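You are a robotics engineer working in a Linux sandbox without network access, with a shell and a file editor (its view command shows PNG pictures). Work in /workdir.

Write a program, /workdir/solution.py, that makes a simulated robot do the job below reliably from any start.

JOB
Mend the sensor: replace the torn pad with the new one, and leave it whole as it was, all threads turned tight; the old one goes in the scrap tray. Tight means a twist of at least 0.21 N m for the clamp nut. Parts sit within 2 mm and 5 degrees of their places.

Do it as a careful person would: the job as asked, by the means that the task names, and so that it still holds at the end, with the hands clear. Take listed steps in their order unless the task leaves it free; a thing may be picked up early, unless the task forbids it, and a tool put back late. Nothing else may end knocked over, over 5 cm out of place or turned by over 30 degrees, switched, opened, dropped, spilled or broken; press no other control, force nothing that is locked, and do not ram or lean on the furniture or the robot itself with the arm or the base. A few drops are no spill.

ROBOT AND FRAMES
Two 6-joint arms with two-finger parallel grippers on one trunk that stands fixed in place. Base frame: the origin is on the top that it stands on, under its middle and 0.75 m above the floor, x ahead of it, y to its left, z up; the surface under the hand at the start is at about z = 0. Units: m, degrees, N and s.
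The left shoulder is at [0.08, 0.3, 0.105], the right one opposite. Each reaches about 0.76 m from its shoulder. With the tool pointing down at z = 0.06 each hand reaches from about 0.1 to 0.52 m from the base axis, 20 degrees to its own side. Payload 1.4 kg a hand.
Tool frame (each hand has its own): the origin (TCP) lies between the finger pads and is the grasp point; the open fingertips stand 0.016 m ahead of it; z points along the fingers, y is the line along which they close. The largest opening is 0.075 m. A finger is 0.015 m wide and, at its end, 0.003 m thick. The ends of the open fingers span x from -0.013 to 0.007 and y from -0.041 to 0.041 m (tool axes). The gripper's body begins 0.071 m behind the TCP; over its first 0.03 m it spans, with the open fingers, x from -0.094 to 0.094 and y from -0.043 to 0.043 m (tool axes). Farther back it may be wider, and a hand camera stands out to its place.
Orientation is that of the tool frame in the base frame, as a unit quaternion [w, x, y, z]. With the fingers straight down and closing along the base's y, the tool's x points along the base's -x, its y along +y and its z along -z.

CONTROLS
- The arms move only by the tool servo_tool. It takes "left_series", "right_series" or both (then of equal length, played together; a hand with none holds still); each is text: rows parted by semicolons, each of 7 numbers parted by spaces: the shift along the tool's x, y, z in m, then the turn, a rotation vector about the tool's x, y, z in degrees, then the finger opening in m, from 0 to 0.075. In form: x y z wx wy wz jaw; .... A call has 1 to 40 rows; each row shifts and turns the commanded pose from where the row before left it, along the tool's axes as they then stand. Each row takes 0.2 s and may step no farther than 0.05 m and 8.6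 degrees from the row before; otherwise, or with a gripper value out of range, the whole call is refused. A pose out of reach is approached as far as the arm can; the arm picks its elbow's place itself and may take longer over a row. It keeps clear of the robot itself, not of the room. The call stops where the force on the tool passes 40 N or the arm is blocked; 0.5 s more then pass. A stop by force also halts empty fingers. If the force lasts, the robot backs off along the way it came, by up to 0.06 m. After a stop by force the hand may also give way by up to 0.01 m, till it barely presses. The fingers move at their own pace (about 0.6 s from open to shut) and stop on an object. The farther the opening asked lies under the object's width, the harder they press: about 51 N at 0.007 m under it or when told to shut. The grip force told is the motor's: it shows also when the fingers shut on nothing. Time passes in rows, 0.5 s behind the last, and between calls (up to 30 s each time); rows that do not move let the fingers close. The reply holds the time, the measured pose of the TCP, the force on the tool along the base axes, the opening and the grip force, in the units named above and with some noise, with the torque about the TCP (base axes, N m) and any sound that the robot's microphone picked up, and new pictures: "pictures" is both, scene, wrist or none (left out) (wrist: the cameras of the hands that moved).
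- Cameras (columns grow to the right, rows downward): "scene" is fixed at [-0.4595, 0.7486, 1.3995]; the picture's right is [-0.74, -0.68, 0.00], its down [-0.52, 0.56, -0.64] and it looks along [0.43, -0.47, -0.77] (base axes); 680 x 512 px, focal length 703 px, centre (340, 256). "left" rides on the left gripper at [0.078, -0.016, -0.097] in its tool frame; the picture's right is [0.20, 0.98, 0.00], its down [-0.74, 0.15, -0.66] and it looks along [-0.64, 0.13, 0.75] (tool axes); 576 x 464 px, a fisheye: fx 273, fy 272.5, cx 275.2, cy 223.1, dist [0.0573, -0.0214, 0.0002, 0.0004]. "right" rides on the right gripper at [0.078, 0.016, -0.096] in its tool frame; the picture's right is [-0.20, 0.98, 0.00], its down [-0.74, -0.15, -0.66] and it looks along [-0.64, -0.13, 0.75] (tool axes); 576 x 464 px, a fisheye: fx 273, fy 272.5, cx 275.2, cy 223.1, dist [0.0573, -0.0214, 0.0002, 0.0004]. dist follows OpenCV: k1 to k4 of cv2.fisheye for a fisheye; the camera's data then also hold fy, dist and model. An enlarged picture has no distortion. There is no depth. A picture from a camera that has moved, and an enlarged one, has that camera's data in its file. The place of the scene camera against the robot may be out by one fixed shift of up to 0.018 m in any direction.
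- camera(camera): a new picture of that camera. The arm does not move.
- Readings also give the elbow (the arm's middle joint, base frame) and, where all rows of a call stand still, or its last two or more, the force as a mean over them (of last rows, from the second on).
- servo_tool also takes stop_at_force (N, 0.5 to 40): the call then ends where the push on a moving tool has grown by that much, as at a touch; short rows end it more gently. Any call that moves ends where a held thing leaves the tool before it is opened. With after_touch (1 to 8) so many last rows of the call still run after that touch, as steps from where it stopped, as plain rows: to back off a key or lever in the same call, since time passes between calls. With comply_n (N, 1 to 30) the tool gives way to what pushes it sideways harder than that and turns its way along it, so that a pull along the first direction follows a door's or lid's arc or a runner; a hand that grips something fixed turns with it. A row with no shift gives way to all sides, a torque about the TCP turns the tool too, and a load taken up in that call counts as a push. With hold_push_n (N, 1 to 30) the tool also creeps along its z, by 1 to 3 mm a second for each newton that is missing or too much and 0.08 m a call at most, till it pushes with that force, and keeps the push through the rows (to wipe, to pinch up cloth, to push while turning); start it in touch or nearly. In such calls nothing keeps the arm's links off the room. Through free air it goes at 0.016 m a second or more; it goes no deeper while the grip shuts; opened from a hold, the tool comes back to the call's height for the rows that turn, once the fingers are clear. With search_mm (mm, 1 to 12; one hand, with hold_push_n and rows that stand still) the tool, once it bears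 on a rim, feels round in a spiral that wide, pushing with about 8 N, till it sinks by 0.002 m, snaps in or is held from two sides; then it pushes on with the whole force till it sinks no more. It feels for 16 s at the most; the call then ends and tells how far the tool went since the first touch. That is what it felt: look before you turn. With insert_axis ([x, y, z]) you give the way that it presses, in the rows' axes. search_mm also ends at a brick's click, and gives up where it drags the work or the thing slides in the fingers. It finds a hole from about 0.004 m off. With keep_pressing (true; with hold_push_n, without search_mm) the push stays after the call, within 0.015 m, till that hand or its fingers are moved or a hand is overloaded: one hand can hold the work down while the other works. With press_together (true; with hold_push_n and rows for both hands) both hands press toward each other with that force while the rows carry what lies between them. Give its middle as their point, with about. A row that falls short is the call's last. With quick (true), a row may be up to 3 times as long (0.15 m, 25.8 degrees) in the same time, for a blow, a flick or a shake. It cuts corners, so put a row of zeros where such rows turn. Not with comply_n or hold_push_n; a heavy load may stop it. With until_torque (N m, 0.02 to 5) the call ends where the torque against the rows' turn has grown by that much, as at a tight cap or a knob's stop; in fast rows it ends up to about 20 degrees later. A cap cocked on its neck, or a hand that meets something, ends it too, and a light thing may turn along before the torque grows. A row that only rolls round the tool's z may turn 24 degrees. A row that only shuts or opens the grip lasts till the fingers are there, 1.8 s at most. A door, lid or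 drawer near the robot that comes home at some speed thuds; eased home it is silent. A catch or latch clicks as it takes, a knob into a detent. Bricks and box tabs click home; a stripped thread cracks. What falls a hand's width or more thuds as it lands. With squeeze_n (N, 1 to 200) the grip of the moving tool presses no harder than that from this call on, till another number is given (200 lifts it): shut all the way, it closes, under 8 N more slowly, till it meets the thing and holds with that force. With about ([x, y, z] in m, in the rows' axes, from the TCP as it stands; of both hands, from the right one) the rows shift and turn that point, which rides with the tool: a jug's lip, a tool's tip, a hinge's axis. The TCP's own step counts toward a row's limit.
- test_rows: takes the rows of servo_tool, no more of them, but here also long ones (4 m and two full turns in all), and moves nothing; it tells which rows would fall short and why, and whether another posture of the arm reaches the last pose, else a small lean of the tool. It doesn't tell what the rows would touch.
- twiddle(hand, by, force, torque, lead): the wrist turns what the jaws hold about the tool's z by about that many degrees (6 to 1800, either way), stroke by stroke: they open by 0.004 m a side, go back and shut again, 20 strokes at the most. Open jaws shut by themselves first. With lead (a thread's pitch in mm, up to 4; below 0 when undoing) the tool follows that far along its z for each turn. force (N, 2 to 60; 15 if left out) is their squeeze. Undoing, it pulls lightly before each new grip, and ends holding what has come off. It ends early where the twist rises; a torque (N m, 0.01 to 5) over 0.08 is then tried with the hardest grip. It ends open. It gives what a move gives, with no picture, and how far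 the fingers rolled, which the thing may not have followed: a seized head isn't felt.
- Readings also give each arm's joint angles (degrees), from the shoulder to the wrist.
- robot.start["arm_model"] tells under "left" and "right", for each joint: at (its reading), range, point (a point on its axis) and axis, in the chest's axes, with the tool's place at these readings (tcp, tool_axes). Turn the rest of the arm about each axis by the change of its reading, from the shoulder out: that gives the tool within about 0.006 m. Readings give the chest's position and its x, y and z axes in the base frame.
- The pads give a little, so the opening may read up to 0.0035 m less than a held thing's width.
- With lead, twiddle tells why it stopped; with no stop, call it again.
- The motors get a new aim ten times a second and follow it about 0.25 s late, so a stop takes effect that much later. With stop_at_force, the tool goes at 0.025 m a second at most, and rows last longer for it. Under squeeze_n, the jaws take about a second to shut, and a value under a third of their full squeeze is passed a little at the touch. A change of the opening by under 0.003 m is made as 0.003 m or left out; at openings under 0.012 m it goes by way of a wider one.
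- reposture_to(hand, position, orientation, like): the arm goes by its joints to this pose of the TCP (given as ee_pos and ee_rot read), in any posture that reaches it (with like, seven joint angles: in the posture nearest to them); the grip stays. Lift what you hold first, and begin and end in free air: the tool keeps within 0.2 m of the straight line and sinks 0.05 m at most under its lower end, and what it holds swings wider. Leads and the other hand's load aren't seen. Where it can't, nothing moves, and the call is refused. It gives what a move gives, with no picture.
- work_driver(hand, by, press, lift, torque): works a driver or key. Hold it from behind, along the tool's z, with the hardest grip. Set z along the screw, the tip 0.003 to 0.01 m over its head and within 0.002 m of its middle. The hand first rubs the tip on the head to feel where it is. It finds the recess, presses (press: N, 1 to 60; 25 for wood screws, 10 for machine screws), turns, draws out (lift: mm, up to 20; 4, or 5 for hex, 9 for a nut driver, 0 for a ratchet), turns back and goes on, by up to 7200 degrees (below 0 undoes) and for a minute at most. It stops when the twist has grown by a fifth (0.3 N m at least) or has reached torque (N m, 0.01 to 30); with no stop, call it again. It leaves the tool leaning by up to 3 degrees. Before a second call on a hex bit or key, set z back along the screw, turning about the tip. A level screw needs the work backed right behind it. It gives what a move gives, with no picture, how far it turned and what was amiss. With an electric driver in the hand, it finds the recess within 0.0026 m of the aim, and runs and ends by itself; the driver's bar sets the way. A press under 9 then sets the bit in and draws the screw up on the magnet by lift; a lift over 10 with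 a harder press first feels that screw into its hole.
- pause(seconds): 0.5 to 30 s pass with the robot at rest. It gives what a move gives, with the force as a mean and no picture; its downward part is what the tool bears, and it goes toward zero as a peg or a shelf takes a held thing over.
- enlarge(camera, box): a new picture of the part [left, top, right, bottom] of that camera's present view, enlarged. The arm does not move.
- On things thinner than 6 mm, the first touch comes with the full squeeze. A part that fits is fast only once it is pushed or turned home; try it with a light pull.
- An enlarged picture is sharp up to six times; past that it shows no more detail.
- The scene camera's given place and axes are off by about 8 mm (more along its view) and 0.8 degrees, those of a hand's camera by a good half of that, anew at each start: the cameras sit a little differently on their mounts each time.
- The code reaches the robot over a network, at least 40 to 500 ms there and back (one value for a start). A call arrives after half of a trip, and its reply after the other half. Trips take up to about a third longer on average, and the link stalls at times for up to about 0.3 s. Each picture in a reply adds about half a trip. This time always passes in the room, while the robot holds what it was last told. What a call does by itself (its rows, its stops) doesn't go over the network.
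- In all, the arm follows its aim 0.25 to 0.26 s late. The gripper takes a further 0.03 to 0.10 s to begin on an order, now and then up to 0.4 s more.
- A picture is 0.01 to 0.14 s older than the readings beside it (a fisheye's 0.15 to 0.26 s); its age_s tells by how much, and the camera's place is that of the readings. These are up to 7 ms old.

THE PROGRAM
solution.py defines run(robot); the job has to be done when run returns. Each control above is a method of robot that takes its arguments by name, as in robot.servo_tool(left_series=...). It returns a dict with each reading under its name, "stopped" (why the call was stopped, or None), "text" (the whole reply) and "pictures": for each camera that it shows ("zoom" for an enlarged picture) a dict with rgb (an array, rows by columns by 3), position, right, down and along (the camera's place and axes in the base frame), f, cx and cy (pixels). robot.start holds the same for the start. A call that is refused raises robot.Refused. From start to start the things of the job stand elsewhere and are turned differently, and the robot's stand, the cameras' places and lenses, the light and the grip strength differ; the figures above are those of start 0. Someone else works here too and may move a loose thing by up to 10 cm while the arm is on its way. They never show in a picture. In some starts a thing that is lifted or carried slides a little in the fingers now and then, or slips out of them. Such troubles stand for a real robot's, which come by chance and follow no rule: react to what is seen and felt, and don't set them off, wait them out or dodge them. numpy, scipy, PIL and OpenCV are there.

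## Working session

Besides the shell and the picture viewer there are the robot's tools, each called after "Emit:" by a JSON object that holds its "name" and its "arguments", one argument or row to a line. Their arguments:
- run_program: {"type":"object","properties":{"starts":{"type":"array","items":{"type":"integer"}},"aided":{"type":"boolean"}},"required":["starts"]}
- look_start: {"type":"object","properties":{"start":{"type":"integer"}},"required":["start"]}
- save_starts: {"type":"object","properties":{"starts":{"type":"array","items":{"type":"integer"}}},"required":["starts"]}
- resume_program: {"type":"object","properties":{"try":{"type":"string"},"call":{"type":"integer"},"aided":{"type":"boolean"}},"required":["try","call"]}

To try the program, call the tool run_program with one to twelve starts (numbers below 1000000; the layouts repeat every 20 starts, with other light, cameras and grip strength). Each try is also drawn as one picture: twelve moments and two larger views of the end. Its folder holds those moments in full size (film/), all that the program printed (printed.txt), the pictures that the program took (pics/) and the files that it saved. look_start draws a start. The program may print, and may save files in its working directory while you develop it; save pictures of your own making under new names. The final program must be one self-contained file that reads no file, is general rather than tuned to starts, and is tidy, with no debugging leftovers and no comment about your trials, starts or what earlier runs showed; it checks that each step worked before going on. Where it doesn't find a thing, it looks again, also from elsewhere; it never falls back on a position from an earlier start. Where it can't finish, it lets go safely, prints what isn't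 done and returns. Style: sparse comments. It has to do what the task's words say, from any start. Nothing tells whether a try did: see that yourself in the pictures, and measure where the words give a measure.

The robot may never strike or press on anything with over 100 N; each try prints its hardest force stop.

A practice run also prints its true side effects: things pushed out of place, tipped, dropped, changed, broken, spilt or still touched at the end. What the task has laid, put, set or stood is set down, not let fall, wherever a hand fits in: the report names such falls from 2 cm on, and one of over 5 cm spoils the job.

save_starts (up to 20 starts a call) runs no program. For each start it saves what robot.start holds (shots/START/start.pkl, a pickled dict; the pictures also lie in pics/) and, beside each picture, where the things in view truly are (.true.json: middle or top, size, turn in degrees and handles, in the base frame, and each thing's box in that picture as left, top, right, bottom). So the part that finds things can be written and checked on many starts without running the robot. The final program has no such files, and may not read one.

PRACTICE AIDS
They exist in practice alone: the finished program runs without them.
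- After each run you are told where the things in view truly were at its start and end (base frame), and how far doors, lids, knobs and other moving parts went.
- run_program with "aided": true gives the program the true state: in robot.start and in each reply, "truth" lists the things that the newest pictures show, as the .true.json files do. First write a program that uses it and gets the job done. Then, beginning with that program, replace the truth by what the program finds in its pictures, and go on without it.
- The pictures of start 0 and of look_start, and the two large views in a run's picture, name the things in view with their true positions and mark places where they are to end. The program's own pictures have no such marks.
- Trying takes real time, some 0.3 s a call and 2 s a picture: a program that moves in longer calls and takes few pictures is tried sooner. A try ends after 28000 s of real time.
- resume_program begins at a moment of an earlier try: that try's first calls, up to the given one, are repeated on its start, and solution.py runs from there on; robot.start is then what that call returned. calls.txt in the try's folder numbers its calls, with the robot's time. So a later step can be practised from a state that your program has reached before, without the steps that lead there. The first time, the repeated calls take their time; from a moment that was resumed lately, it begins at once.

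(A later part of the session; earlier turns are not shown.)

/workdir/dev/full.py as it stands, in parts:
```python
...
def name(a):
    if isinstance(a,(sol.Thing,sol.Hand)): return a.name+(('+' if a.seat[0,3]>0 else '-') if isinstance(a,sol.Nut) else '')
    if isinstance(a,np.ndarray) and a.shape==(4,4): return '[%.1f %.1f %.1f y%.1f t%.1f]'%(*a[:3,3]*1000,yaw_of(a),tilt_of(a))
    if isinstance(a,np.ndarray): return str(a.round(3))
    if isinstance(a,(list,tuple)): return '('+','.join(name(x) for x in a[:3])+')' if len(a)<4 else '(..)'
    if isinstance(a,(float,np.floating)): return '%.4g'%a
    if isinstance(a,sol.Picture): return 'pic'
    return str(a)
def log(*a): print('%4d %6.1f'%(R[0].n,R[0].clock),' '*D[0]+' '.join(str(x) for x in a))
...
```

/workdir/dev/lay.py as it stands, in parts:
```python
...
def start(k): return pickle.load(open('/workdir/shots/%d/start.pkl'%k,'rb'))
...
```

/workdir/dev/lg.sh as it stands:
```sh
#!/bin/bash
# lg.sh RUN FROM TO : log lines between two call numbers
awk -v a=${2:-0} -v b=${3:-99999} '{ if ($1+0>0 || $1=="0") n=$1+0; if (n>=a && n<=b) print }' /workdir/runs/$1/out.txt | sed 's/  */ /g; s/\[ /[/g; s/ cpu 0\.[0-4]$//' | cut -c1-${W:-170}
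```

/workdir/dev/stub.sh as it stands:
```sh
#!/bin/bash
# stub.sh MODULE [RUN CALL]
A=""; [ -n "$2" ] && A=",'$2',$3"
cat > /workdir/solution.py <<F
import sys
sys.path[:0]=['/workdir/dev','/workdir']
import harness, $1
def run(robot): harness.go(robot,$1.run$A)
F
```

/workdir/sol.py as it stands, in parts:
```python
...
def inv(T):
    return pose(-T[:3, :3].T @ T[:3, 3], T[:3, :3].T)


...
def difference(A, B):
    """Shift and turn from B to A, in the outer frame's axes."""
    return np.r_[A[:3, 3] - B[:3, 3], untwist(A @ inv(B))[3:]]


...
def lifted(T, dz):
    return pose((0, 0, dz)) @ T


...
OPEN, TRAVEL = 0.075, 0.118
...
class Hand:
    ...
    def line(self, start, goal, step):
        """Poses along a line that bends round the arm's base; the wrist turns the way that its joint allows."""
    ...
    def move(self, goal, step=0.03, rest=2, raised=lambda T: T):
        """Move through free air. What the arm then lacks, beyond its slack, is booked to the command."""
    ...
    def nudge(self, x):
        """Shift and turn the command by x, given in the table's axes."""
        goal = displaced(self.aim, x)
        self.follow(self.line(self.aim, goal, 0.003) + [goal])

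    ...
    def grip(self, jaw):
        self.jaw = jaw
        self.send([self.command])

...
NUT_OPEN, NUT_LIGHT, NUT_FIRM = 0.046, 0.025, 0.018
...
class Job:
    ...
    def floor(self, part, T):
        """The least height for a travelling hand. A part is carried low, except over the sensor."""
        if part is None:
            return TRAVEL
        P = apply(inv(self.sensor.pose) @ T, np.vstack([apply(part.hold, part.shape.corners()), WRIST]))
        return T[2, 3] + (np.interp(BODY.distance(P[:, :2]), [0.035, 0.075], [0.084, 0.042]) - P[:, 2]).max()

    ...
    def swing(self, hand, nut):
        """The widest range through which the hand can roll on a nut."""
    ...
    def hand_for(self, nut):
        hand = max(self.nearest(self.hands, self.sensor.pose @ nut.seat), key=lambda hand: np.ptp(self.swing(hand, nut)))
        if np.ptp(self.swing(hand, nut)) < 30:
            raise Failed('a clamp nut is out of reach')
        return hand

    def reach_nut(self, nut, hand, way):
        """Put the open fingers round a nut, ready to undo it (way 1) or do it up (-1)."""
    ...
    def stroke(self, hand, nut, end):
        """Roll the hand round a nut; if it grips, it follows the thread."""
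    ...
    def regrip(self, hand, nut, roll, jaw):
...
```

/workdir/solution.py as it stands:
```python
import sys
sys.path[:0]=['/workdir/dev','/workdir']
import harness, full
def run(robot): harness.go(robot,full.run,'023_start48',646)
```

```bash
cd /workdir; W=175 dev/lg.sh 024_start48 646 800 | grep -E "stroke|feel|comes|Look|mended|inspect" | awk 'NR<=5 || NR>=22' | sed 's/at \[.*\] lag/lag/'
```

```text
 647 1158.8 stroke right clamp nut+ -110 -> eng 0.05 lag [0.5 -1.4 -2.1 -0.3 -0.2 -1.4] w 26.8 F [3.6 -0.5 9.5] M [-0.02 -0.11 0.09]
 649 1165.6 stroke right clamp nut+ 110 -> eng 0.05 lag [1. 0.1 1.8 0.6 -0.8 0.7] w 45.8 F [3. 4.6 0.8] M [-0.05 0.04 -0.05]
 654 1175.2 stroke right clamp nut+ -110 -> eng 0.66 lag [0.7 0. 2.6 0.8 -0.6 -2. ] w 26.8 F [2.1 2.6 0.5] M [0.13 -0.2 0.05]
 657 1178.7 feel 1 0.007 -> True lag [0.2 0.9 6.5 1.2 -0.6 -1.2] w 26.8 F [-5.3 -4.3 -8.5] M [0.1 -0.01 0.05]
 658 1179.9 comes_off right clamp nut+ -> False 
 708 1302.5 stroke right clamp nut+ 110 -> eng 5.56 lag [0.3 -0.4 -0.4 0.8 -0.4 0.3] w 45.8 F [3.1 3.3 -0.1] M [-0.03 0.03 -0.06]
 712 1308.2 stroke right clamp nut+ 60.87 -> eng 5.70 lag [0.7 -0.1 0.1 0.7 -0.7 -1.9] w 27.2 F [-3.7 -6.2 -0.5] M [-0.01 0.08 0.06]
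 714 1311.8 stroke right clamp nut+ 110 -> eng 5.70 lag [1.1 0. 0.2 0.6 -0.7 0.2] w 46.2 F [2.5 4.7 0. ] M [-0.04 0.06 -0.06]
 718 1316.1 stroke right clamp nut+ 100 -> eng 5.73 lag [1. -1.2 0.5 0.5 -0.8 -1.8] w 26.4 F [-2.2 -4.7 -0.7] M [-0.23 0.09 0.1 ]
 719 1317.3 stroke right clamp nut+ 90 -> eng 5.76 lag [0.7 -0.9 0.4 0.7 -1. -1.6] w 26.4 F [-2.5 -6.1 0. ] M [-0.01 0.16 0.09]
 720 1318.4 stroke right clamp nut+ 80 -> eng 5.79 lag [0.5 -0.5 0.2 0.6 -0.8 -1.3] w 26.4 F [-2.1 -5.6 -0.6] M [0. 0.1 0.08]
 721 1319.7 stroke right clamp nut+ 70 -> eng 5.81 lag [0.3 -0.2 0.4 0.6 -0.8 -1.8] w 26.4 F [-3.4 -5.5 0.6] M [-0.12 0.25 0.09]
 722 1320.9 stroke right clamp nut+ 60 -> eng 5.84 lag [0.5 -0.2 0.3 0.8 -1. -1.8] w 26.4 F [-2.5 -6.1 0.3] M [-0.15 0.21 0.12]
 723 1322.0 stroke right clamp nut+ 50 -> eng 5.87 lag [0.4 -0.2 0.4 0.8 -0.9 -2.1] w 26.4 F [-1.5 -5.7 0.2] M [-0.14 0.21 0.1 ]
 724 1323.2 stroke right clamp nut+ 40 -> eng 5.90 lag [0.3 -0.1 0.2 0.6 -1. -2. ] w 26.4 F [-0.8 -2.4 -0.2] M [-0.05 0.24 0.05]
 725 1324.4 stroke right clamp nut+ 30 -> eng 5.92 lag [0.6 -0.1 0.5 0.5 -1. -2.1] w 26.4 F [-4.8 -6. -0.3] M [-0.04 0.22 0.09]
 726 1325.5 stroke right clamp nut+ 20 -> eng 5.95 lag [0.7 0.2 0.5 0.7 -1. -2. ] w 26.4 F [-5.1 -6.9 -1.9] M [0.03 0.16 0.07]
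 727 1326.7 stroke right clamp nut+ 10 -> eng 5.98 lag [1. -0.2 0.5 0.9 -1.1 -2.1] w 26.4 F [-7.1 -8.7 -3.6] M [0.18 0.12 0.07]
 728 1327.9 stroke right clamp nut+ 0 -> eng 6.00 lag [0.9 -0.5 0.3 0.7 -1.1 -2.2] w 26.2 F [-3.7 -5.6 -1.4] M [0.12 0.26 0.07]
 729 1329.1 stroke right clamp nut+ -10 -> eng 6.00 lag [0.5 -0. 0.4 0.8 -1.2 -2.1] w 26.2 F [-6.7 -8.7 -3.6] M [0.26 0.12 0.07]
 730 1330.2 stroke right clamp nut+ -20 -> eng 6.00 lag [1.3 -0.6 0.3 0.8 -1.1 -2. ] w 26.2 F [4.5 4.2 0.5] M [0.3 0.15 0.08]
 731 1331.4 stroke right clamp nut+ -30 -> eng 6.00 lag [1.1 -0.4 0.4 0.8 -1.2 -2.5] w 26.2 F [5.5 4.2 -1.2] M [0.13 0.24 0.14]
 732 1332.5 stroke right clamp nut+ -40 -> eng 6.00 lag [0.6 -0.2 0.5 0.6 -0.7 -2.9] w 26.2 F [-3.4 -4.9 -1.7] M [0.4 0.13 0.22]
 733 1333.7 stroke right clamp nut+ -44 -> eng 6.00 lag [0.5 -0.1 0.4 0.6 -0.8 -3.2] w 26.2 F [3.9 2.9 0.1] M [0.33 -0.04 0.23]
 734 1334.9 stroke right clamp nut+ -48 -> eng 6.00 lag [0.6 -0. 0.4 0.7 -0.8 -3.3] w 26.2 F [4.1 4.8 -0.4] M [0. 0.09 0.31]
 735 1336.0 stroke right clamp nut+ -52 -> eng 6.00 lag [0.4 0. 0.5 0.6 -0.8 -3.9] w 26.4 F [1.9 3.2 0.3] M [0.24 -0.12 0.37]
 736 1337.3 stroke right clamp nut+ -56 -> eng 6.00 lag [0.5 0. 0.4 0.7 -0.7 -4.1] w 26.4 F [5.3 6. -0.2] M [-0.18 0.12 0.44]
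 737 1338.5 stroke right clamp nut+ -60 -> eng 6.00 lag [0.4 0.1 0.4 0.6 -0.6 -4.3] w 26.4 F [4. 6. -0.7] M [-0.14 0.07 0.51]
 742 1343.3 inspect right clamp nut+ -> True 
 749 1353.5 inspect right new pad 1.5 -> True 
The sensor is mended.
```

```bash
cd /workdir; cat runs/01[3-8]_*/out.txt runs/02[23]_*/out.txt | grep "Looking" | cut -c16-75 | sort | uniq -c | sort -rn; grep -l "pad slipped" runs/*/out.txt; cat src/35_search.py
```

```text
     16 the clamp nut does not go in
     10 the right arm was stopped: stopped in row 2 (right hand): it
      9 the new pad could not be made out in the fingers
      9 the clamp frame does not go in
      8 the clamp frame slipped out of the fingers
      6 the clamp nut slipped out of the fingers
      4 the right hand met something
      4 the fingers did not close on a clamp nut
      3 the clamp nut is not where it was
      2 the right arm was stopped: stopped in row 7 (right hand): th
      2 the new pad does not go in
      2 the left hand met something
      2 the left arm was stopped: stopped in row 2 (left hand): it s
      2 the clamp frame is not where it was
      2 a clamp nut did not catch its thread
      1 the sensor has been moved
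      1 the right arm was stopped: stopped in row 18 (right hand): t
      1 the new pad lies otherwise than it did
      1 the new pad is not where it was
      1 the left arm was stopped: stopped in row 19 (left hand): the
      1 the left arm was stopped: stopped in row 17 (left hand): the
      1 the left arm was stopped: stopped in row 14 (left hand): the
      1 the left arm was stopped: stopped in row 12 (left hand): the
      1 the left arm was stopped: stopped in row 11 (left hand): the
      1 the fingers did not close on the clamp frame
      1 the clamp nut lies badly in the fingers
      1 the clamp nut could not be made out in the fingers
# ---------------------------------------------------------------- finding the parts

CELL = 1.5 * MM


class Plan:
    """A picture laid out on a level plane, as if seen from straight above."""

    def __init__(self, picture, height):
        self.height, self.eye = height, picture.pose[:3, 3]
        self.xy = self.eye[:2] + np.moveaxis(np.mgrid[-200:200, -200:200], 0, -1) * CELL
        P = apply(inv(picture.pose), np.dstack([self.xy, np.full(self.xy.shape[:2], height)]))
        self.rgb, self.seen = picture.sample(picture.project(P)), picture.sees(P)
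        self.rgb *= 128 / np.median(self.rgb[self.seen], 0) if self.seen.any() else 1

    def tint(self, channel, against):
        return (self.rgb[..., channel] - self.rgb[..., against]) / (self.rgb.sum(-1) + 30)

    def blue(self):
        return (self.tint(2, 0) - 0.1) / 0.15

    def red(self):
        return (self.tint(0, 1) - 0.1) / 0.15

    def dark(self):
        return (65 - self.rgb.mean(-1)) / 25

    def edges(self):
        shade = cv2.GaussianBlur(np.log(self.rgb.mean(-1) + 20), (0, 0), 0.6)
        return np.hypot(*np.gradient(shade)) / 0.06

    @staticmethod
    def stamp(yaw, size):
        """Coordinates, in a turned thing's own frame, of the cells around it."""
        n = int(size / CELL)
        return np.moveaxis(np.mgrid[-n:n + 1, -n:n + 1], 0, -1) * CELL @ pose(yaw=yaw)[:2, :2]

    def peaks(self, feature, template, yaws, hidden=0.0):
        """Scores and poses of the best places for a template that tells where the feature is and is not."""
        feature = np.where(self.seen, np.clip(feature, 0, 1), hidden).astype(np.float32)
        scores = []
        for yaw in yaws:
            on, off = template(self.stamp(yaw, 0.105))
            scores.append(cv2.filter2D(feature, -1, on / on.sum() - off / off.sum(), borderType=cv2.BORDER_CONSTANT))
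        best, turn = np.max(scores, 0), np.argmax(scores, 0)
        return [(best[i, j], pose((*self.xy[i, j], self.height), yaw=yaws[turn[i, j]]))
                for i, j in np.argwhere((best == cv2.dilate(best, np.ones((21, 21)))) & (best > 0.3))]

    def outlines(self, model, turns, middle, centre, radius):
        """Scores and poses of the best places for a model's edges within a circle, for each tile and turn.

        The model's point middle lies on the plane. Directions are compared as doubled angles.
        Views from the side are left out, since any straight edges pass for them.
        """
        dx, dy = np.gradient(cv2.GaussianBlur(np.log(self.rgb + 20), (0, 0), 0.5), axis=(0, 1))
        grain = ((dx + 1j * dy) ** 2).mean(-1)
        grain = (grain * self.seen / (abs(grain) + 0.03 ** 2)).astype(np.complex64)
        grain, found = np.dstack([grain.real, grain.imag]), []
        usable = self.seen & (np.linalg.norm(self.xy - centre, axis=-1) < radius)
        for i, j in np.ndindex(12, 12):
            tile = np.s_[20 + 30 * i:50 + 30 * i, 20 + 30 * j:50 + 30 * j]
            for turn in turns if usable[tile].any() else ():
                T = pose((*self.xy[tile][15, 15], self.height)) @ turn @ pose(-middle)
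                if abs(T[:3, 2] @ unit(T[:3, 3] - self.eye)) < 0.4:
                    continue
                stencil = self.stencil(model, T, self.xy[tile][15, 15])
                score = cv2.matchTemplate(grain[30 * i:70 + 30 * i, 30 * j:70 + 30 * j], stencil, cv2.TM_CCORR) * usable[tile]
                at = np.unravel_index(score.argmax(), score.shape)
                found.append((score[at], pose((*(np.array(at) - 15) * CELL, 0)) @ T))
        return found

    def stencil(self, model, T, centre):
        rows = model.samples(apply(inv(T), self.eye))
        rays = apply(T, rows[:, :3] + np.array([0, 1e-4])[:, None, None] * rows[:, 3:6]) - self.eye
        at, ahead = (self.eye[:2] + rays[..., :2] * (self.height - self.eye[2]) / rays[..., 2:] - centre) / CELL + 20
        along, cells = unit(ahead - at) @ [1, 1j], np.clip(at, 0, 39.99)
        stencil = np.zeros((41, 41), np.complex64)
        for corner in np.ndindex(2, 2):
            share = abs(cells % 1 + corner - 1).prod(1)
            np.add.at(stencil, tuple((cells.astype(int) + corner).T), -along ** 2 * share * rows[:, 10])
        return np.dstack([stencil.real, stencil.imag]) / np.sqrt(abs(stencil).sum() * (abs(stencil) ** 2).sum() ** 0.5 * 8)

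    def bare(self):
        """Cells that show nothing but the table."""
        coloured = np.maximum(abs(self.tint(2, 0)), abs(self.tint(0, 1))) > 0.05
        busy = (coloured | (self.edges() > 1) | (self.rgb.mean(-1) < 65)).astype(np.float32)
        return self.seen & (cv2.blur(busy, (3, 3)) < 0.3)


def on_plane(picture, uv, height):
    """Where pixels of an enlarged picture lie on a level plane."""
    rays = np.c_[(uv - picture.c) / picture.f, np.ones(len(uv))] @ picture.pose[:3, :3].T
    eye = picture.pose[:3, 3]
    return eye[:2] + rays[:, :2] * (height - eye[2]) / np.minimum(rays[:, 2:], -0.2)


def dark_dots(picture, radius):
    """Centres of the spots that are darker than all of a ring around them."""
    shade = cv2.GaussianBlur(np.log(picture.rgb.mean(-1) + 15), (0, 0), max(radius * 0.5, 0.7))
    ring = np.zeros((41, 41), np.uint8)
    cv2.circle(ring, (20, 20), int(np.clip(2.2 * radius + 0.5, 3, 20)), 1)
    pit = cv2.filter2D(shade, -1, ring / ring.sum()) - shade
    found = (pit == cv2.dilate(pit, np.ones((2 * int(1.5 * radius) + 3,) * 2))) & (picture.blocked == 0)
    found &= cv2.erode(shade, ring) - shade > np.maximum(0.45 * pit, 0.05)
    v, u = np.array(np.nonzero(found[1:-1, 1:-1])) + 1
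    du, dv = ((a - b) / (2 * (a + b - 2 * pit[v, u]) - 1e-9)
              for a, b in ((pit[v, u - 1], pit[v, u + 1]), (pit[v - 1, u], pit[v + 1, u])))
    return np.c_[u + du, v + dv]


def lattices(xy):
    """Groups of points on a square grid, each as {(column, row): index}."""
    tree, taken = cKDTree(xy), set()
    for seed in range(len(xy)):
        steps = xy[tree.query(xy[seed], 5)[1][1:]] - xy[seed]
        across = steps[np.argmax(np.linalg.det([[steps[0], s] for s in unit(steps)]))]
        basis = np.array([steps[0], across])
        if seed in taken or not 0.5 < np.linalg.det(basis) / np.prod(DOT_PITCH * MM) < 1.8:
            continue
        if abs(np.prod(unit(basis), 0).sum()) > 0.45:
            continue
        grid, queue = {(0, 0): seed}, [((0, 0), basis)]
        for at, basis in queue:
            for axis, way in ((0, 1), (0, -1), (1, 1), (1, -1)):
                cell = (at[0] + way * (axis == 0), at[1] + way * (axis == 1))
                miss, i = tree.query(xy[grid[at]] + way * basis[axis])
                if cell not in grid and miss < 0.8 * MM and i not in grid.values():
                    grid[cell], local = i, basis.copy()
                    local[axis] = (basis[axis] + way * (xy[i] - xy[grid[at]])) / 2
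                    queue.append((cell, local))
        if len(grid) >= 24:
            taken.update(grid.values())
            counts = [Counter(cell[axis] for cell in grid) for axis in (0, 1)]
            yield {cell: i for cell, i in grid.items() if min(counts[0][cell[0]], counts[1][cell[1]]) > 2}


def fit_dots(picture, ij, uv):
    """The pose of a pad from the pixels of its dots. A grip may have squeezed it along either side."""
    P = np.c_[(ij - (DOTS - 1) / 2) * DOT_PITCH, np.zeros(len(ij))] * MM
    _, turns, shifts, _ = cv2.solvePnPGeneric(P, (uv - picture.c) / picture.f, np.eye(3), None, flags=cv2.SOLVEPNP_IPPE)
    T = max((twist(np.r_[t.ravel(), r.ravel()]) for r, t in zip(turns, shifts)), key=lambda T: (picture.pose @ T)[2, 2])

    def misfit(x):
        scale = np.minimum([1 - x[6], 1 + x[6], 1], 1)
        return np.r_[(picture.project(apply(T @ twist(x[:6]), P * scale)) - uv).ravel(), 10 * x[6]]
    x = least_squares(misfit, np.zeros(7), loss='cauchy', f_scale=0.5, x_scale=[MM] * 3 + [DEG] * 3 + [0.01]).x
    return T @ twist(x[:6]) @ pose((0, 0, -PAD_HEIGHT * MM))


def pads_in(picture, height, near=None):
    """Poses, in the camera's frame, of the pads whose dots show.

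    A grid that is partly hidden counts only if near, an expected pose, tells which part it is.
    """
    depth = (height - picture.pose[2, 3]) / min(picture.pose[2, 2], -0.5)
    uv = dark_dots(picture, DOT_RADIUS * MM * picture.f[0] / depth)
    found = []
    for grid in lattices(on_plane(picture, uv, height)) if len(uv) >= 24 else ():
        cells, options = np.array(list(grid)), []
        for ij in (cells, cells[:, ::-1] * [1, -1]):
            spare = DOTS - 1 - np.ptp(ij, axis=0)
            if spare.min() >= 0 and (near is not None or not spare.any()):
                T = fit_dots(picture, ij - ij.min(0), uv[list(grid.values())])
                options += [T @ pose((*-DOT_PITCH * MM * hidden, 0)) for hidden in np.ndindex(*spare + 1)]
        if options:
            found.append(min(options, key=lambda T: 0 if near is None else np.linalg.norm((T - near)[:3, 3])))
    return found
```

```bash
cd /workdir; cat > dev/drops2.py <<'E'
"""Dev only: the real job, but the frame and the pads are let go on their way; the nuts are tried at the end."""
import sol, full, numpy as np
from full import log, name
from sol import *
BUDGET={'clamp frame':5,'torn pad':2,'new pad':3}; rng=[None]; busy=[0]
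_go=Job.go
def truth(robot,what):
    r=robot.camera(camera='scene'); what={'new pad':'pad'}.get(what,what)
    log('TRUTH',[(t['name'],t['centre'],t['tilt']) for t in r.get('truth',[]) if t['name'] in (what,'touch sensor')])
def go(job,hand,goal):
    part=hand.held
    if part and BUDGET.get(part.name,0)>(3 if part is job.frame and not job.new.seated else 0) and np.linalg.norm((goal-hand.aim)[:2,3])>0.06:
        path=hand.line(hand.aim,goal,0.005)
        d=np.array([np.linalg.norm((T-job.sensor.pose)[:2,3]) for T in path])
        if d.min()<0.1 and goal[2,3]<0.11 or d.min()<0.05:
            BUDGET[part.name]-=1
            T=path[rng[0].choice(np.nonzero(d<0.11)[0])]; T=lifted(T,job.floor(part,T)-T[2,3])
            log('=== DROP',part.name,name(inv(job.sensor.pose)@T@part.hold))
            _go(job,hand,T)
            try: hand.grip(min(hand.width+0.015,OPEN))
            finally: hand.robot.pause(seconds=2); truth(hand.robot,part.name)
    _go(job,hand,goal)
Job.go=go
_check=Job.check
def check(job):
    for nut in job.nuts:
        hand=job.hand_for(nut); last,first=job.swing(hand,nut)
        job.reach_nut(nut,hand,-1); job.regrip(hand,nut,first,NUT_FIRM)
        log('=== RETRY TWIST')
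        for k in range(1,5):
            job.stroke(hand,nut,first-2*k)
        hand.nudge([0,0,0,0,0,difference(hand.pose,hand.aim)[5]]); hand.grip(NUT_OPEN); hand.move(lifted(hand.aim,0.024),0.005)
    _check(job)
Job.check=check
def run(robot):
    rng[0]=np.random.default_rng(int(abs(robot.start['pictures']['scene']['rgb'].astype(float).sum()))%100000)
    full.run(robot)
E
dev/stub.sh drops2; python -c "
import sys; sys.path[:0]=['dev']
import drops2"
```

```text
(no output)
```

Emit:
{"name": "run_program", "arguments": {
  "starts": [41,44,46,52,55,43,0,9],
  "aided": true
}}

```text
start 41: the program ran to its end; ended at 985 s after 409 calls; force stops 12, the hardest at 55 N; side effects: none; picture: runs/025_start41/film.png
truly, at the start (base frame, m): touch sensor middle [0.265, 0.044, 0.032], turned -73.0 degrees; pad middle [0.337, 0.244, 0.017], turned 40.0 degrees; clamp frame middle [0.265, 0.044, 0.052], turned -73.0 degrees; clamp nut middle [0.252, 0.087, 0.063], turned -73.0 degrees; clamp nut middle [0.279, 0.0, 0.063], turned -73.0 degrees; torn pad middle [0.265, 0.044, 0.052], turned -73.0 degrees; scrap top [0.369, -0.233, 0.004], turned -106.0 degrees; kitting board middle [0.373, 0.248, 0.004], turned -90.0 degrees; scrap tray middle [0.369, -0.233, 0.013], turned -106.0 degrees; small white box middle [0.531, 0.401, 0.034], turned -90.0 degrees; leaflet middle [0.565, 0.089, 0.133], turned -91.0 degrees; violet test lamp middle [0.486, -0.536, 0.042], turned 142.0 degrees; test lamp switch middle [0.467, -0.561, 0.03], turned to 7.0 degrees (shut -7.0, open 7.0); tracker power switch middle [0.495, -0.7, 0.051], turned to -7.0 degrees (shut -7.0, open 7.0); mailer box lid middle [0.79, -0.097, 0.075], turned to -0.0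 degrees (shut 0.0, open 125.0)
truly, at the end (base frame, m): touch sensor middle [0.265, 0.044, 0.032], turned -73.0 degrees; pad middle [0.337, 0.244, 0.017], turned 40.0 degrees; clamp frame middle [0.258, 0.101, 0.047], turned -73.0 degrees; clamp nut middle [0.174, -0.026, 0.008], turned 173.0 degrees; clamp nut middle [0.244, 0.21, 0.008], turned -131.0 degrees; torn pad middle [0.265, 0.044, 0.052], turned -73.0 degrees; scrap top [0.369, -0.233, 0.004], turned -106.0 degrees; grey lead middle [0.126, -0.644, 0.011]; table scale tare button middle [0.244, 0.67, 0.019], slid to -0.0 (shut 0.0, open 0.002); kitting board middle [0.373, 0.248, 0.004], turned -90.0 degrees; test lamp switch middle [0.467, -0.561, 0.03], turned to 7.0 degrees (shut -7.0, open 7.0); grey plug middle [0.028, -0.62, 0.015], turned -90.0 degrees; scrap tray middle [0.369, -0.233, 0.013], turned -106.0 degrees; violet test lamp middle [0.486, -0.536, 0.042], turned 142.0 degrees; grey plug middle [0.028, -0.668, 0.015], turned -90.0 degrees; yellow lead middle [0.125, -0.738, 0.011]
truly, parts that move: test lamp switch turns from -7 (shut) to 7 (open) degrees: 7 at the start, 7 to 7 on the way, 7 at the end; tracker power switch turns from -7 (shut) to 7 (open) degrees: -7 at the start, -7 to -7 on the way, -7 at the end; mailer box lid turns from 0 (shut) to 125 (open) degrees: -0 at the start, -0 to -0 on the way, -0 at the end; table scale tare button slides from 0 (shut) to 2 (open) mm: -0 at the start, -0 to -0 on the way, -0 at the end

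start 44: the program ran to its end; ended at 770 s after 519 calls; force stops 0; side effects: ts torn was dropped, not set down; picture: runs/025_start44/film.png
truly, at the start (base frame, m): touch sensor middle [0.214, 0.164, 0.032], turned -100.0 degrees; pad middle [0.311, 0.461, 0.009], turned -9.0 degrees; clamp frame middle [0.214, 0.164, 0.052], turned -100.0 degrees; clamp nut middle [0.222, 0.21, 0.063], turned -100.0 degrees; clamp nut middle [0.206, 0.119, 0.063], turned -100.0 degrees; torn pad middle [0.214, 0.164, 0.052], turned -100.0 degrees; scrap top [0.322, -0.265, 0.004], turned -83.0 degrees; kitting board middle [0.385, 0.35, 0.004], turned -107.0 degrees; scrap tray middle [0.322, -0.265, 0.013], turned -83.0 degrees; small white box middle [0.531, 0.451, 0.034], turned -90.0 degrees; violet test lamp middle [0.486, -0.486, 0.042], turned 142.0 degrees; test lamp switch middle [0.467, -0.511, 0.03], turned to 7.0 degrees (shut -7.0, open 7.0); leaflet middle [0.539, -0.023, 0.133], turned -95.0 degrees; tracker power switch middle [0.495, -0.65, 0.051], turned to -7.0 degrees (shut -7.0, open 7.0); log key middle [0.495, -0.7, 0.048], slid to -0.0 (shut 0.0, open 0.005)
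truly, at the end (base frame, m): touch sensor middle [0.215, 0.164, 0.032], turned -100.0 degrees; pad middle [0.311, 0.461, 0.009], turned -9.0 degrees; clamp frame middle [0.18, 0.417, 0.004], turned 31.0 degrees; clamp nut middle [0.189, 0.013, 0.008], turned 143.0 degrees; clamp nut middle [0.24, 0.309, 0.008], turned -123.0 degrees; torn pad middle [0.275, 0.02, 0.009], turned -169.0 degrees; scrap top [0.322, -0.265, 0.004], turned -83.0 degrees; grey lead middle [0.126, -0.594, 0.011]; scrap tray middle [0.322, -0.265, 0.013], turned -83.0 degrees; kitting board middle [0.385, 0.35, 0.004], turned -107.0 degrees; grey plug middle [0.028, -0.57, 0.015], turned -90.0 degrees; violet test lamp middle [0.486, -0.486, 0.042], turned 142.0 degrees; grey plug middle [0.028, -0.618, 0.015], turned -90.0 degrees; yellow lead middle [0.125, -0.688, 0.011]; table scale tare button middle [0.244, 0.72, 0.019], slid to -0.0 (shut 0.0, open 0.002); yellow plug middle [0.028, -0.664, 0.015], turned -90.0 degrees
truly, parts that move: test lamp switch turns from -7 (shut) to 7 (open) degrees: 7 at the start, 7 to 7 on the way, 7 at the end; tracker power switch turns from -7 (shut) to 7 (open) degrees: -7 at the start, -7 to -7 on the way, -7 at the end; log key slides from 0 (shut) to 5 (open) mm: -0 at the start, -0 to -0 on the way, -0 at the end; table scale tare button slides from 0 (shut) to 2 (open) mm: -0 at the start, -0 to -0 on the way, -0 at the end; calibration key slides from 0 (shut) to 5 (open) mm: -0 at the start, -0 to -0 on the way, -0 at the end

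start 46: the program ran to its end; ended at 835 s after 559 calls; force stops 0; side effects: none; picture: runs/025_start46/film.png
truly, at the start (base frame, m): touch sensor middle [0.319, -0.09, 0.032], turned -130.0 degrees; pad middle [0.415, 0.252, 0.017], turned -113.0 degrees; clamp frame middle [0.319, -0.09, 0.052], turned -130.0 degrees; clamp nut middle [0.349, -0.054, 0.063], turned -130.0 degrees; clamp nut middle [0.29, -0.125, 0.063], turned -130.0 degrees; torn pad middle [0.319, -0.09, 0.052], turned -130.0 degrees; scrap top [0.319, -0.322, 0.004], turned -66.0 degrees; scrap tray middle [0.319, -0.322, 0.013], turned -66.0 degrees; kitting board middle [0.384, 0.197, 0.004], turned -79.0 degrees; small white box middle [0.531, 0.351, 0.034], turned -90.0 degrees; leaflet middle [0.547, -0.122, 0.133], turned -85.0 degrees; violet test lamp middle [0.486, -0.586, 0.042], turned 142.0 degrees; test lamp switch middle [0.467, -0.611, 0.03], turned to 7.0 degrees (shut -7.0, open 7.0); table scale tare button middle [0.244, 0.62, 0.019], slid to -0.0 (shut 0.0, open 0.002); table scale middle [0.33, 0.675, 0.009], turned -90.0 degrees; mailer box lid middle [0.79, -0.147, 0.075], turned to -0.0 degrees (shut 0.0, open 125.0)
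truly, at the end (base frame, m): touch sensor middle [0.319, -0.09, 0.032], turned -130.0 degrees; pad middle [0.321, -0.022, 0.037], turned 65.0 degrees; clamp frame middle [0.207, -0.495, 0.004], turned 120.0 degrees; clamp nut middle [0.166, -0.08, 0.008], turned 174.0 degrees; clamp nut middle [0.223, -0.204, 0.008], turned 142.0 degrees; torn pad middle [0.32, -0.329, 0.013], turned -151.0 degrees; scrap top [0.32, -0.324, 0.004], turned -67.0 degrees; scrap tray middle [0.32, -0.324, 0.013], turned -67.0 degrees; table scale tare button middle [0.244, 0.62, 0.019], slid to -0.0 (shut 0.0, open 0.002); grey lead middle [0.126, -0.694, 0.011]; table scale middle [0.33, 0.675, 0.009], turned -90.0 degrees; grey plug middle [0.028, -0.67, 0.015], turned -90.0 degrees; kitting board middle [0.384, 0.197, 0.004], turned -79.0 degrees; test lamp switch middle [0.467, -0.611, 0.03], turned to 7.0 degrees (shut -7.0, open 7.0); violet test lamp middle [0.486, -0.586, 0.042], turned 142.0 degrees; small white box middle [0.531, 0.351, 0.034], turned -90.0 degrees
truly, parts that move: test lamp switch turns from -7 (shut) to 7 (open) degrees: 7 at the start, 7 to 7 on the way, 7 at the end; table scale tare button slides from 0 (shut) to 2 (open) mm: -0 at the start, -0 to -0 on the way, -0 at the end; mailer box lid turns from 0 (shut) to 125 (open) degrees: -0 at the start, -0 to -0 on the way, -0 at the end; tracker power switch turns from -7 (shut) to 7 (open) degrees: -7 at the start, -7 to -7 on the way, -7 at the end; log key slides from 0 (shut) to 5 (open) mm: -0 at the start, -0 to -0 on the way, -0 at the end

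start 52: the program ran to its end; ended at 1565 s after 1077 calls; force stops 0; side effects: none; picture: runs/025_start52/film.png
truly, at the start (base frame, m): touch sensor middle [0.164, -0.037, 0.032], turned -60.0 degrees; pad middle [0.272, 0.297, 0.017], turned 62.0 degrees; clamp frame middle [0.164, -0.037, 0.052], turned -60.0 degrees; clamp nut middle [0.141, 0.003, 0.063], turned -60.0 degrees; clamp nut middle [0.187, -0.077, 0.063], turned -60.0 degrees; torn pad middle [0.164, -0.037, 0.052], turned -60.0 degrees; scrap top [0.315, -0.282, 0.004], turned -94.0 degrees; scrap tray middle [0.315, -0.282, 0.013], turned -94.0 degrees; small white box middle [0.481, 0.401, 0.034], turned -90.0 degrees; kitting board middle [0.263, 0.225, 0.004], turned -99.0 degrees; violet test lamp middle [0.436, -0.536, 0.042], turned 142.0 degrees; test lamp switch middle [0.417, -0.561, 0.03], turned to 7.0 degrees (shut -7.0, open 7.0); leaflet middle [0.509, -0.014, 0.133], turned -92.0 degrees; mailer box lid middle [0.74, -0.097, 0.075], turned to -0.0 degrees (shut 0.0, open 125.0); tracker power switch middle [0.445, -0.7, 0.051], turned to -7.0 degrees (shut -7.0, open 7.0); blue marker box middle [0.665, -0.62, 0.034], turned -102.0 degrees
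truly, at the end (base frame, m): touch sensor middle [0.164, -0.036, 0.032], turned -60.0 degrees; pad middle [0.165, -0.036, 0.052], turned -60.0 degrees; clamp frame middle [0.165, -0.035, 0.051], turned -60.0 degrees; clamp nut middle [0.142, 0.004, 0.063], turned 88.0 degrees; clamp nut middle [0.187, -0.075, 0.063], turned -128.0 degrees; torn pad middle [0.321, -0.281, 0.013], turned -119.0 degrees; scrap top [0.315, -0.282, 0.004], turned -94.0 degrees; scrap tray middle [0.315, -0.282, 0.013], turned -94.0 degrees; test lamp switch middle [0.417, -0.561, 0.03], turned to 7.0 degrees (shut -7.0, open 7.0); kitting board middle [0.263, 0.225, 0.004], turned -99.0 degrees; violet test lamp middle [0.436, -0.536, 0.042], turned 142.0 degrees; small white box middle [0.481, 0.401, 0.034], turned -90.0 degrees; grey lead middle [0.076, -0.644, 0.011]; table scale middle [0.28, 0.725, 0.009], turned -90.0 degrees; grey plug middle [-0.022, -0.62, 0.015], turned -90.0 degrees; tracker power switch middle [0.445, -0.7, 0.051], turned to -7.0 degrees (shut -7.0, open 7.0)
truly, parts that move: test lamp switch turns from -7 (shut) to 7 (open) degrees: 7 at the start, 7 to 7 on the way, 7 at the end; mailer box lid turns from 0 (shut) to 125 (open) degrees: -0 at the start, -0 to -0 on the way, -0 at the end; tracker power switch turns from -7 (shut) to 7 (open) degrees: -7 at the start, -7 to -7 on the way, -7 at the end; log key slides from 0 (shut) to 5 (open) mm: -0 at the start, -0 to -0 on the way, -0 at the end; calibration key slides from 0 (shut) to 5 (open) mm: -0 at the start, -0 to -0 on the way, -0 at the end; table scale tare button slides from 0 (shut) to 2 (open) mm: -0 at the start, -0 to -0 on the way, -0 at the end

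start 55: the program ran to its end; ended at 834 s after 484 calls; force stops 0; side effects: none; picture: runs/025_start55/film.png
truly, at the start (base frame, m): touch sensor middle [0.235, 0.011, 0.032], turned -65.0 degrees; pad middle [0.287, 0.405, 0.016], turned -14.0 degrees; clamp frame middle [0.235, 0.012, 0.052], turned -65.0 degrees; clamp nut middle [0.216, 0.053, 0.063], turned -65.0 degrees; clamp nut middle [0.254, -0.03, 0.063], turned -65.0 degrees; torn pad middle [0.235, 0.011, 0.052], turned -65.0 degrees; scrap top [0.325, -0.217, 0.004], turned -103.0 degrees; scrap tray middle [0.325, -0.217, 0.013], turned -103.0 degrees; kitting board middle [0.254, 0.312, 0.004], turned -68.0 degrees; leaflet middle [0.494, 0.122, 0.133], turned -92.0 degrees; small white box middle [0.481, 0.451, 0.034], turned -90.0 degrees; violet test lamp middle [0.436, -0.486, 0.042], turned 142.0 degrees; test lamp switch middle [0.417, -0.511, 0.03], turned to 7.0 degrees (shut -7.0, open 7.0); tracker power switch middle [0.445, -0.65, 0.051], turned to -7.0 degrees (shut -7.0, open 7.0); blue marker box middle [0.665, -0.57, 0.034], turned -102.0 degrees; log key middle [0.445, -0.7, 0.048], slid to -0.0 (shut 0.0, open 0.005)
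truly, at the end (base frame, m): touch sensor middle [0.235, 0.012, 0.032], turned -65.0 degrees; pad middle [0.287, 0.405, 0.016], turned -14.0 degrees; clamp frame middle [0.259, -0.377, 0.004], turned 149.0 degrees; clamp nut middle [0.358, 0.123, 0.008], turned 167.0 degrees; clamp nut middle [0.322, -0.093, 0.008], turned -133.0 degrees; torn pad middle [0.275, -0.108, 0.009], turned 113.0 degrees; scrap top [0.325, -0.217, 0.004], turned -103.0 degrees; kitting board middle [0.254, 0.312, 0.004], turned -68.0 degrees; grey lead middle [0.076, -0.594, 0.011]; violet test lamp middle [0.436, -0.486, 0.042], turned 142.0 degrees; small white box middle [0.481, 0.451, 0.034], turned -90.0 degrees; scrap tray middle [0.325, -0.217, 0.013], turned -103.0 degrees; grey plug middle [-0.022, -0.57, 0.015], turned -90.0 degrees; yellow lead middle [0.075, -0.688, 0.011]; table scale tare button middle [0.194, 0.72, 0.019], slid to -0.0 (shut 0.0, open 0.002); grey plug middle [-0.022, -0.618, 0.015], turned -90.0 degrees
truly, parts that move: test lamp switch turns from -7 (shut) to 7 (open) degrees: 7 at the start, 7 to 7 on the way, 7 at the end; tracker power switch turns from -7 (shut) to 7 (open) degrees: -7 at the start, -7 to -7 on the way, -7 at the end; log key slides from 0 (shut) to 5 (open) mm: -0 at the start, -0 to -0 on the way, -0 at the end; table scale tare button slides from 0 (shut) to 2 (open) mm: -0 at the start, -0 to -0 on the way, -0 at the end; calibration key slides from 0 (shut) to 5 (open) mm: -0 at the start, -0 to -0 on the way, -0 at the end; record key slides from 0 (shut) to 5 (open) mm: -0 at the start, -0 to -0 on the way, -0 at the end; mailer box lid turns from 0 (shut) to 125 (open) degrees: -0 at the start, -0 to -0 on the way, -0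 at the end

start 43: the program ran to its end; ended at 801 s after 470 calls; force stops 0; side effects: ts torn was dropped, not set down; picture: runs/025_start43/film.png
truly, at the start (base frame, m): touch sensor middle [0.319, 0.085, 0.032], turned -88.0 degrees; pad middle [0.311, 0.324, 0.017], turned -92.0 degrees; clamp frame middle [0.319, 0.085, 0.052], turned -88.0 degrees; clamp nut middle [0.318, 0.131, 0.063], turned -88.0 degrees; clamp nut middle [0.321, 0.039, 0.063], turned -88.0 degrees; torn pad middle [0.319, 0.085, 0.052], turned -88.0 degrees; scrap top [0.326, -0.178, 0.004], turned -121.0 degrees; kitting board middle [0.356, 0.302, 0.004], turned -78.0 degrees; scrap tray middle [0.326, -0.178, 0.013], turned -121.0 degrees; small white box middle [0.531, 0.451, 0.034], turned -90.0 degrees; violet test lamp middle [0.486, -0.486, 0.042], turned 142.0 degrees; test lamp switch middle [0.467, -0.511, 0.03], turned to 7.0 degrees (shut -7.0, open 7.0); leaflet middle [0.558, 0.095, 0.133], turned -90.0 degrees; tracker power switch middle [0.495, -0.65, 0.051], turned to -7.0 degrees (shut -7.0, open 7.0); log key middle [0.495, -0.7, 0.048], slid to -0.0 (shut 0.0, open 0.005)
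truly, at the end (base frame, m): touch sensor middle [0.32, 0.085, 0.032], turned -88.0 degrees; pad middle [0.311, 0.324, 0.017], turned -92.0 degrees; clamp frame middle [0.197, 0.418, 0.004], turned 34.0 degrees; clamp nut middle [0.156, 0.098, 0.008], turned 140.0 degrees; clamp nut middle [0.202, 0.01, 0.008], turned 172.0 degrees; torn pad middle [0.295, -0.034, 0.017], turned 57.0 degrees; scrap top [0.326, -0.178, 0.004], turned -121.0 degrees; kitting board middle [0.356, 0.302, 0.004], turned -78.0 degrees; grey lead middle [0.126, -0.594, 0.011]; violet test lamp middle [0.486, -0.486, 0.042], turned 142.0 degrees; scrap tray middle [0.326, -0.178, 0.013], turned -121.0 degrees; grey plug middle [0.028, -0.57, 0.015], turned -90.0 degrees; table scale tare button middle [0.244, 0.72, 0.019], slid to -0.0 (shut 0.0, open 0.002); yellow lead middle [0.125, -0.688, 0.011]; grey plug middle [0.028, -0.618, 0.015], turned -90.0 degrees; tracker power switch middle [0.495, -0.65, 0.051], turned to -7.0 degrees (shut -7.0, open 7.0)
truly, parts that move: test lamp switch turns from -7 (shut) to 7 (open) degrees: 7 at the start, 7 to 7 on the way, 7 at the end; tracker power switch turns from -7 (shut) to 7 (open) degrees: -7 at the start, -7 to -7 on the way, -7 at the end; log key slides from 0 (shut) to 5 (open) mm: -0 at the start, -0 to -0 on the way, -0 at the end; table scale tare button slides from 0 (shut) to 2 (open) mm: -0 at the start, -0 to -0 on the way, -0 at the end; calibration key slides from 0 (shut) to 5 (open) mm: -0 at the start, -0 to -0 on the way, -0 at the end; record key slides from 0 (shut) to 5 (open) mm: -0 at the start, -0 to -0 on the way, -0 at the end

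start 0: the program ran to its end; ended at 754 s after 519 calls; force stops 0; side effects: none; picture: runs/025_start0/film.png
truly, at the start (base frame, m): touch sensor middle [0.192, 0.065, 0.032], turned -124.0 degrees; pad middle [0.277, 0.241, 0.013], turned 3.0 degrees; clamp frame middle [0.192, 0.065, 0.052], turned -124.0 degrees; clamp nut middle [0.218, 0.103, 0.063], turned -124.0 degrees; clamp nut middle [0.166, 0.027, 0.063], turned -124.0 degrees; torn pad middle [0.192, 0.065, 0.052], turned -124.0 degrees; scrap top [0.271, -0.248, 0.004], turned -104.0 degrees; kitting board middle [0.279, 0.354, 0.004], turned -121.0 degrees; scrap tray middle [0.271, -0.248, 0.013], turned -104.0 degrees; small white box middle [0.481, 0.451, 0.034], turned -90.0 degrees; violet test lamp middle [0.436, -0.486, 0.042], turned 142.0 degrees; test lamp switch middle [0.417, -0.511, 0.03], turned to 7.0 degrees (shut -7.0, open 7.0); leaflet middle [0.502, -0.047, 0.133], turned -88.0 degrees; tracker power switch middle [0.445, -0.65, 0.051], turned to -7.0 degrees (shut -7.0, open 7.0); blue marker box middle [0.665, -0.57, 0.034], turned -102.0 degrees; log key middle [0.445, -0.7, 0.048], slid to -0.0 (shut 0.0, open 0.005)
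truly, at the end (base frame, m): touch sensor middle [0.192, 0.065, 0.032], turned -124.0 degrees; pad middle [0.277, 0.241, 0.013], turned 3.0 degrees; clamp frame middle [0.163, 0.479, 0.004], turned 57.0 degrees; clamp nut middle [0.273, -0.039, 0.008], turned -107.0 degrees; torn pad middle [0.24, -0.027, 0.016], turned -143.0 degrees; scrap top [0.271, -0.248, 0.004], turned -104.0 degrees; kitting board middle [0.279, 0.354, 0.004], turned -121.0 degrees; scrap tray middle [0.271, -0.248, 0.013], turned -104.0 degrees; grey lead middle [0.076, -0.594, 0.011]; test lamp switch middle [0.417, -0.511, 0.03], turned to 7.0 degrees (shut -7.0, open 7.0); small white box middle [0.481, 0.451, 0.034], turned -90.0 degrees; violet test lamp middle [0.436, -0.486, 0.042], turned 142.0 degrees; grey plug middle [-0.022, -0.57, 0.015], turned -90.0 degrees; yellow lead middle [0.075, -0.688, 0.011]; grey plug middle [-0.022, -0.618, 0.015], turned -90.0 degrees; table scale tare button middle [0.194, 0.72, 0.019], slid to -0.0 (shut 0.0, open 0.002)
truly, parts that move: test lamp switch turns from -7 (shut) to 7 (open) degrees: 7 at the start, 7 to 7 on the way, 7 at the end; tracker power switch turns from -7 (shut) to 7 (open) degrees: -7 at the start, -7 to -7 on the way, -7 at the end; log key slides from 0 (shut) to 5 (open) mm: -0 at the start, -0 to -0 on the way, -0 at the end; table scale tare button slides from 0 (shut) to 2 (open) mm: -0 at the start, -0 to -0 on the way, -0 at the end; mailer box lid turns from 0 (shut) to 125 (open) degrees: -0 at the start, -0 to -0 on the way, -0 at the end; calibration key slides from 0 (shut) to 5 (open) mm: -0 at the start, -0 to -0 on the way, -0 at the end

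start 9: the program ran to its end; ended at 841 s after 502 calls; force stops 0; side effects: none; picture: runs/025_start9/film.png
truly, at the start (base frame, m): touch sensor middle [0.215, -0.018, 0.032], turned -131.0 degrees; pad middle [0.273, 0.138, 0.009], turned 25.0 degrees; clamp frame middle [0.215, -0.018, 0.052], turned -131.0 degrees; clamp nut middle [0.245, 0.016, 0.063], turned -131.0 degrees; clamp nut middle [0.185, -0.053, 0.063], turned -131.0 degrees; torn pad middle [0.215, -0.018, 0.052], turned -131.0 degrees; scrap top [0.258, -0.347, 0.004], turned -95.0 degrees; small white box middle [0.481, 0.351, 0.034], turned -90.0 degrees; kitting board middle [0.295, 0.286, 0.004], turned -111.0 degrees; leaflet middle [0.504, -0.055, 0.133], turned -93.0 degrees; scrap tray middle [0.258, -0.347, 0.013], turned -95.0 degrees; mailer box lid middle [0.74, -0.147, 0.075], turned to -0.0 degrees (shut 0.0, open 125.0); violet test lamp middle [0.436, -0.586, 0.042], turned 142.0 degrees; large mailer box middle [0.772, -0.148, 0.041], turned -91.0 degrees; test lamp switch middle [0.417, -0.611, 0.03], turned to 7.0 degrees (shut -7.0, open 7.0); table scale middle [0.28, 0.675, 0.009], turned -90.0 degrees
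truly, at the end (base frame, m): touch sensor middle [0.215, -0.018, 0.032], turned -131.0 degrees; pad middle [0.228, 0.101, 0.017], turned 7.0 degrees; clamp frame middle [0.28, -0.078, 0.004], turned -129.0 degrees; clamp nut middle [0.375, 0.216, 0.008], turned 110.0 degrees; clamp nut middle [0.372, 0.153, 0.008], turned -117.0 degrees; torn pad middle [0.259, -0.349, 0.013], turned 151.0 degrees; scrap top [0.258, -0.347, 0.004], turned -95.0 degrees; scrap tray middle [0.258, -0.347, 0.013], turned -95.0 degrees; kitting board middle [0.295, 0.286, 0.004], turned -111.0 degrees; table scale tare button middle [0.194, 0.62, 0.019], slid to -0.0 (shut 0.0, open 0.002); table scale middle [0.28, 0.675, 0.009], turned -90.0 degrees; test lamp switch middle [0.417, -0.611, 0.03], turned to 7.0 degrees (shut -7.0, open 7.0); violet test lamp middle [0.436, -0.586, 0.042], turned 142.0 degrees; small white box middle [0.481, 0.351, 0.034], turned -90.0 degrees; grey lead middle [0.076, -0.694, 0.011]; grey plug middle [-0.022, -0.67, 0.015], turned -90.0 degrees
truly, parts that move: mailer box lid turns from 0 (shut) to 125 (open) degrees: -0 at the start, -0 to -0 on the way, -0 at the end; test lamp switch turns from -7 (shut) to 7 (open) degrees: 7 at the start, 7 to 7 on the way, 7 at the end; tracker power switch turns from -7 (shut) to 7 (open) degrees: -7 at the start, -7 to -7 on the way, -7 at the end; table scale tare button slides from 0 (shut) to 2 (open) mm: -0 at the start, -0 to -0 on the way, -0 at the end; log key slides from 0 (shut) to 5 (open) mm: -0 at the start, -0 to -0 on the way, -0 at the end
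```

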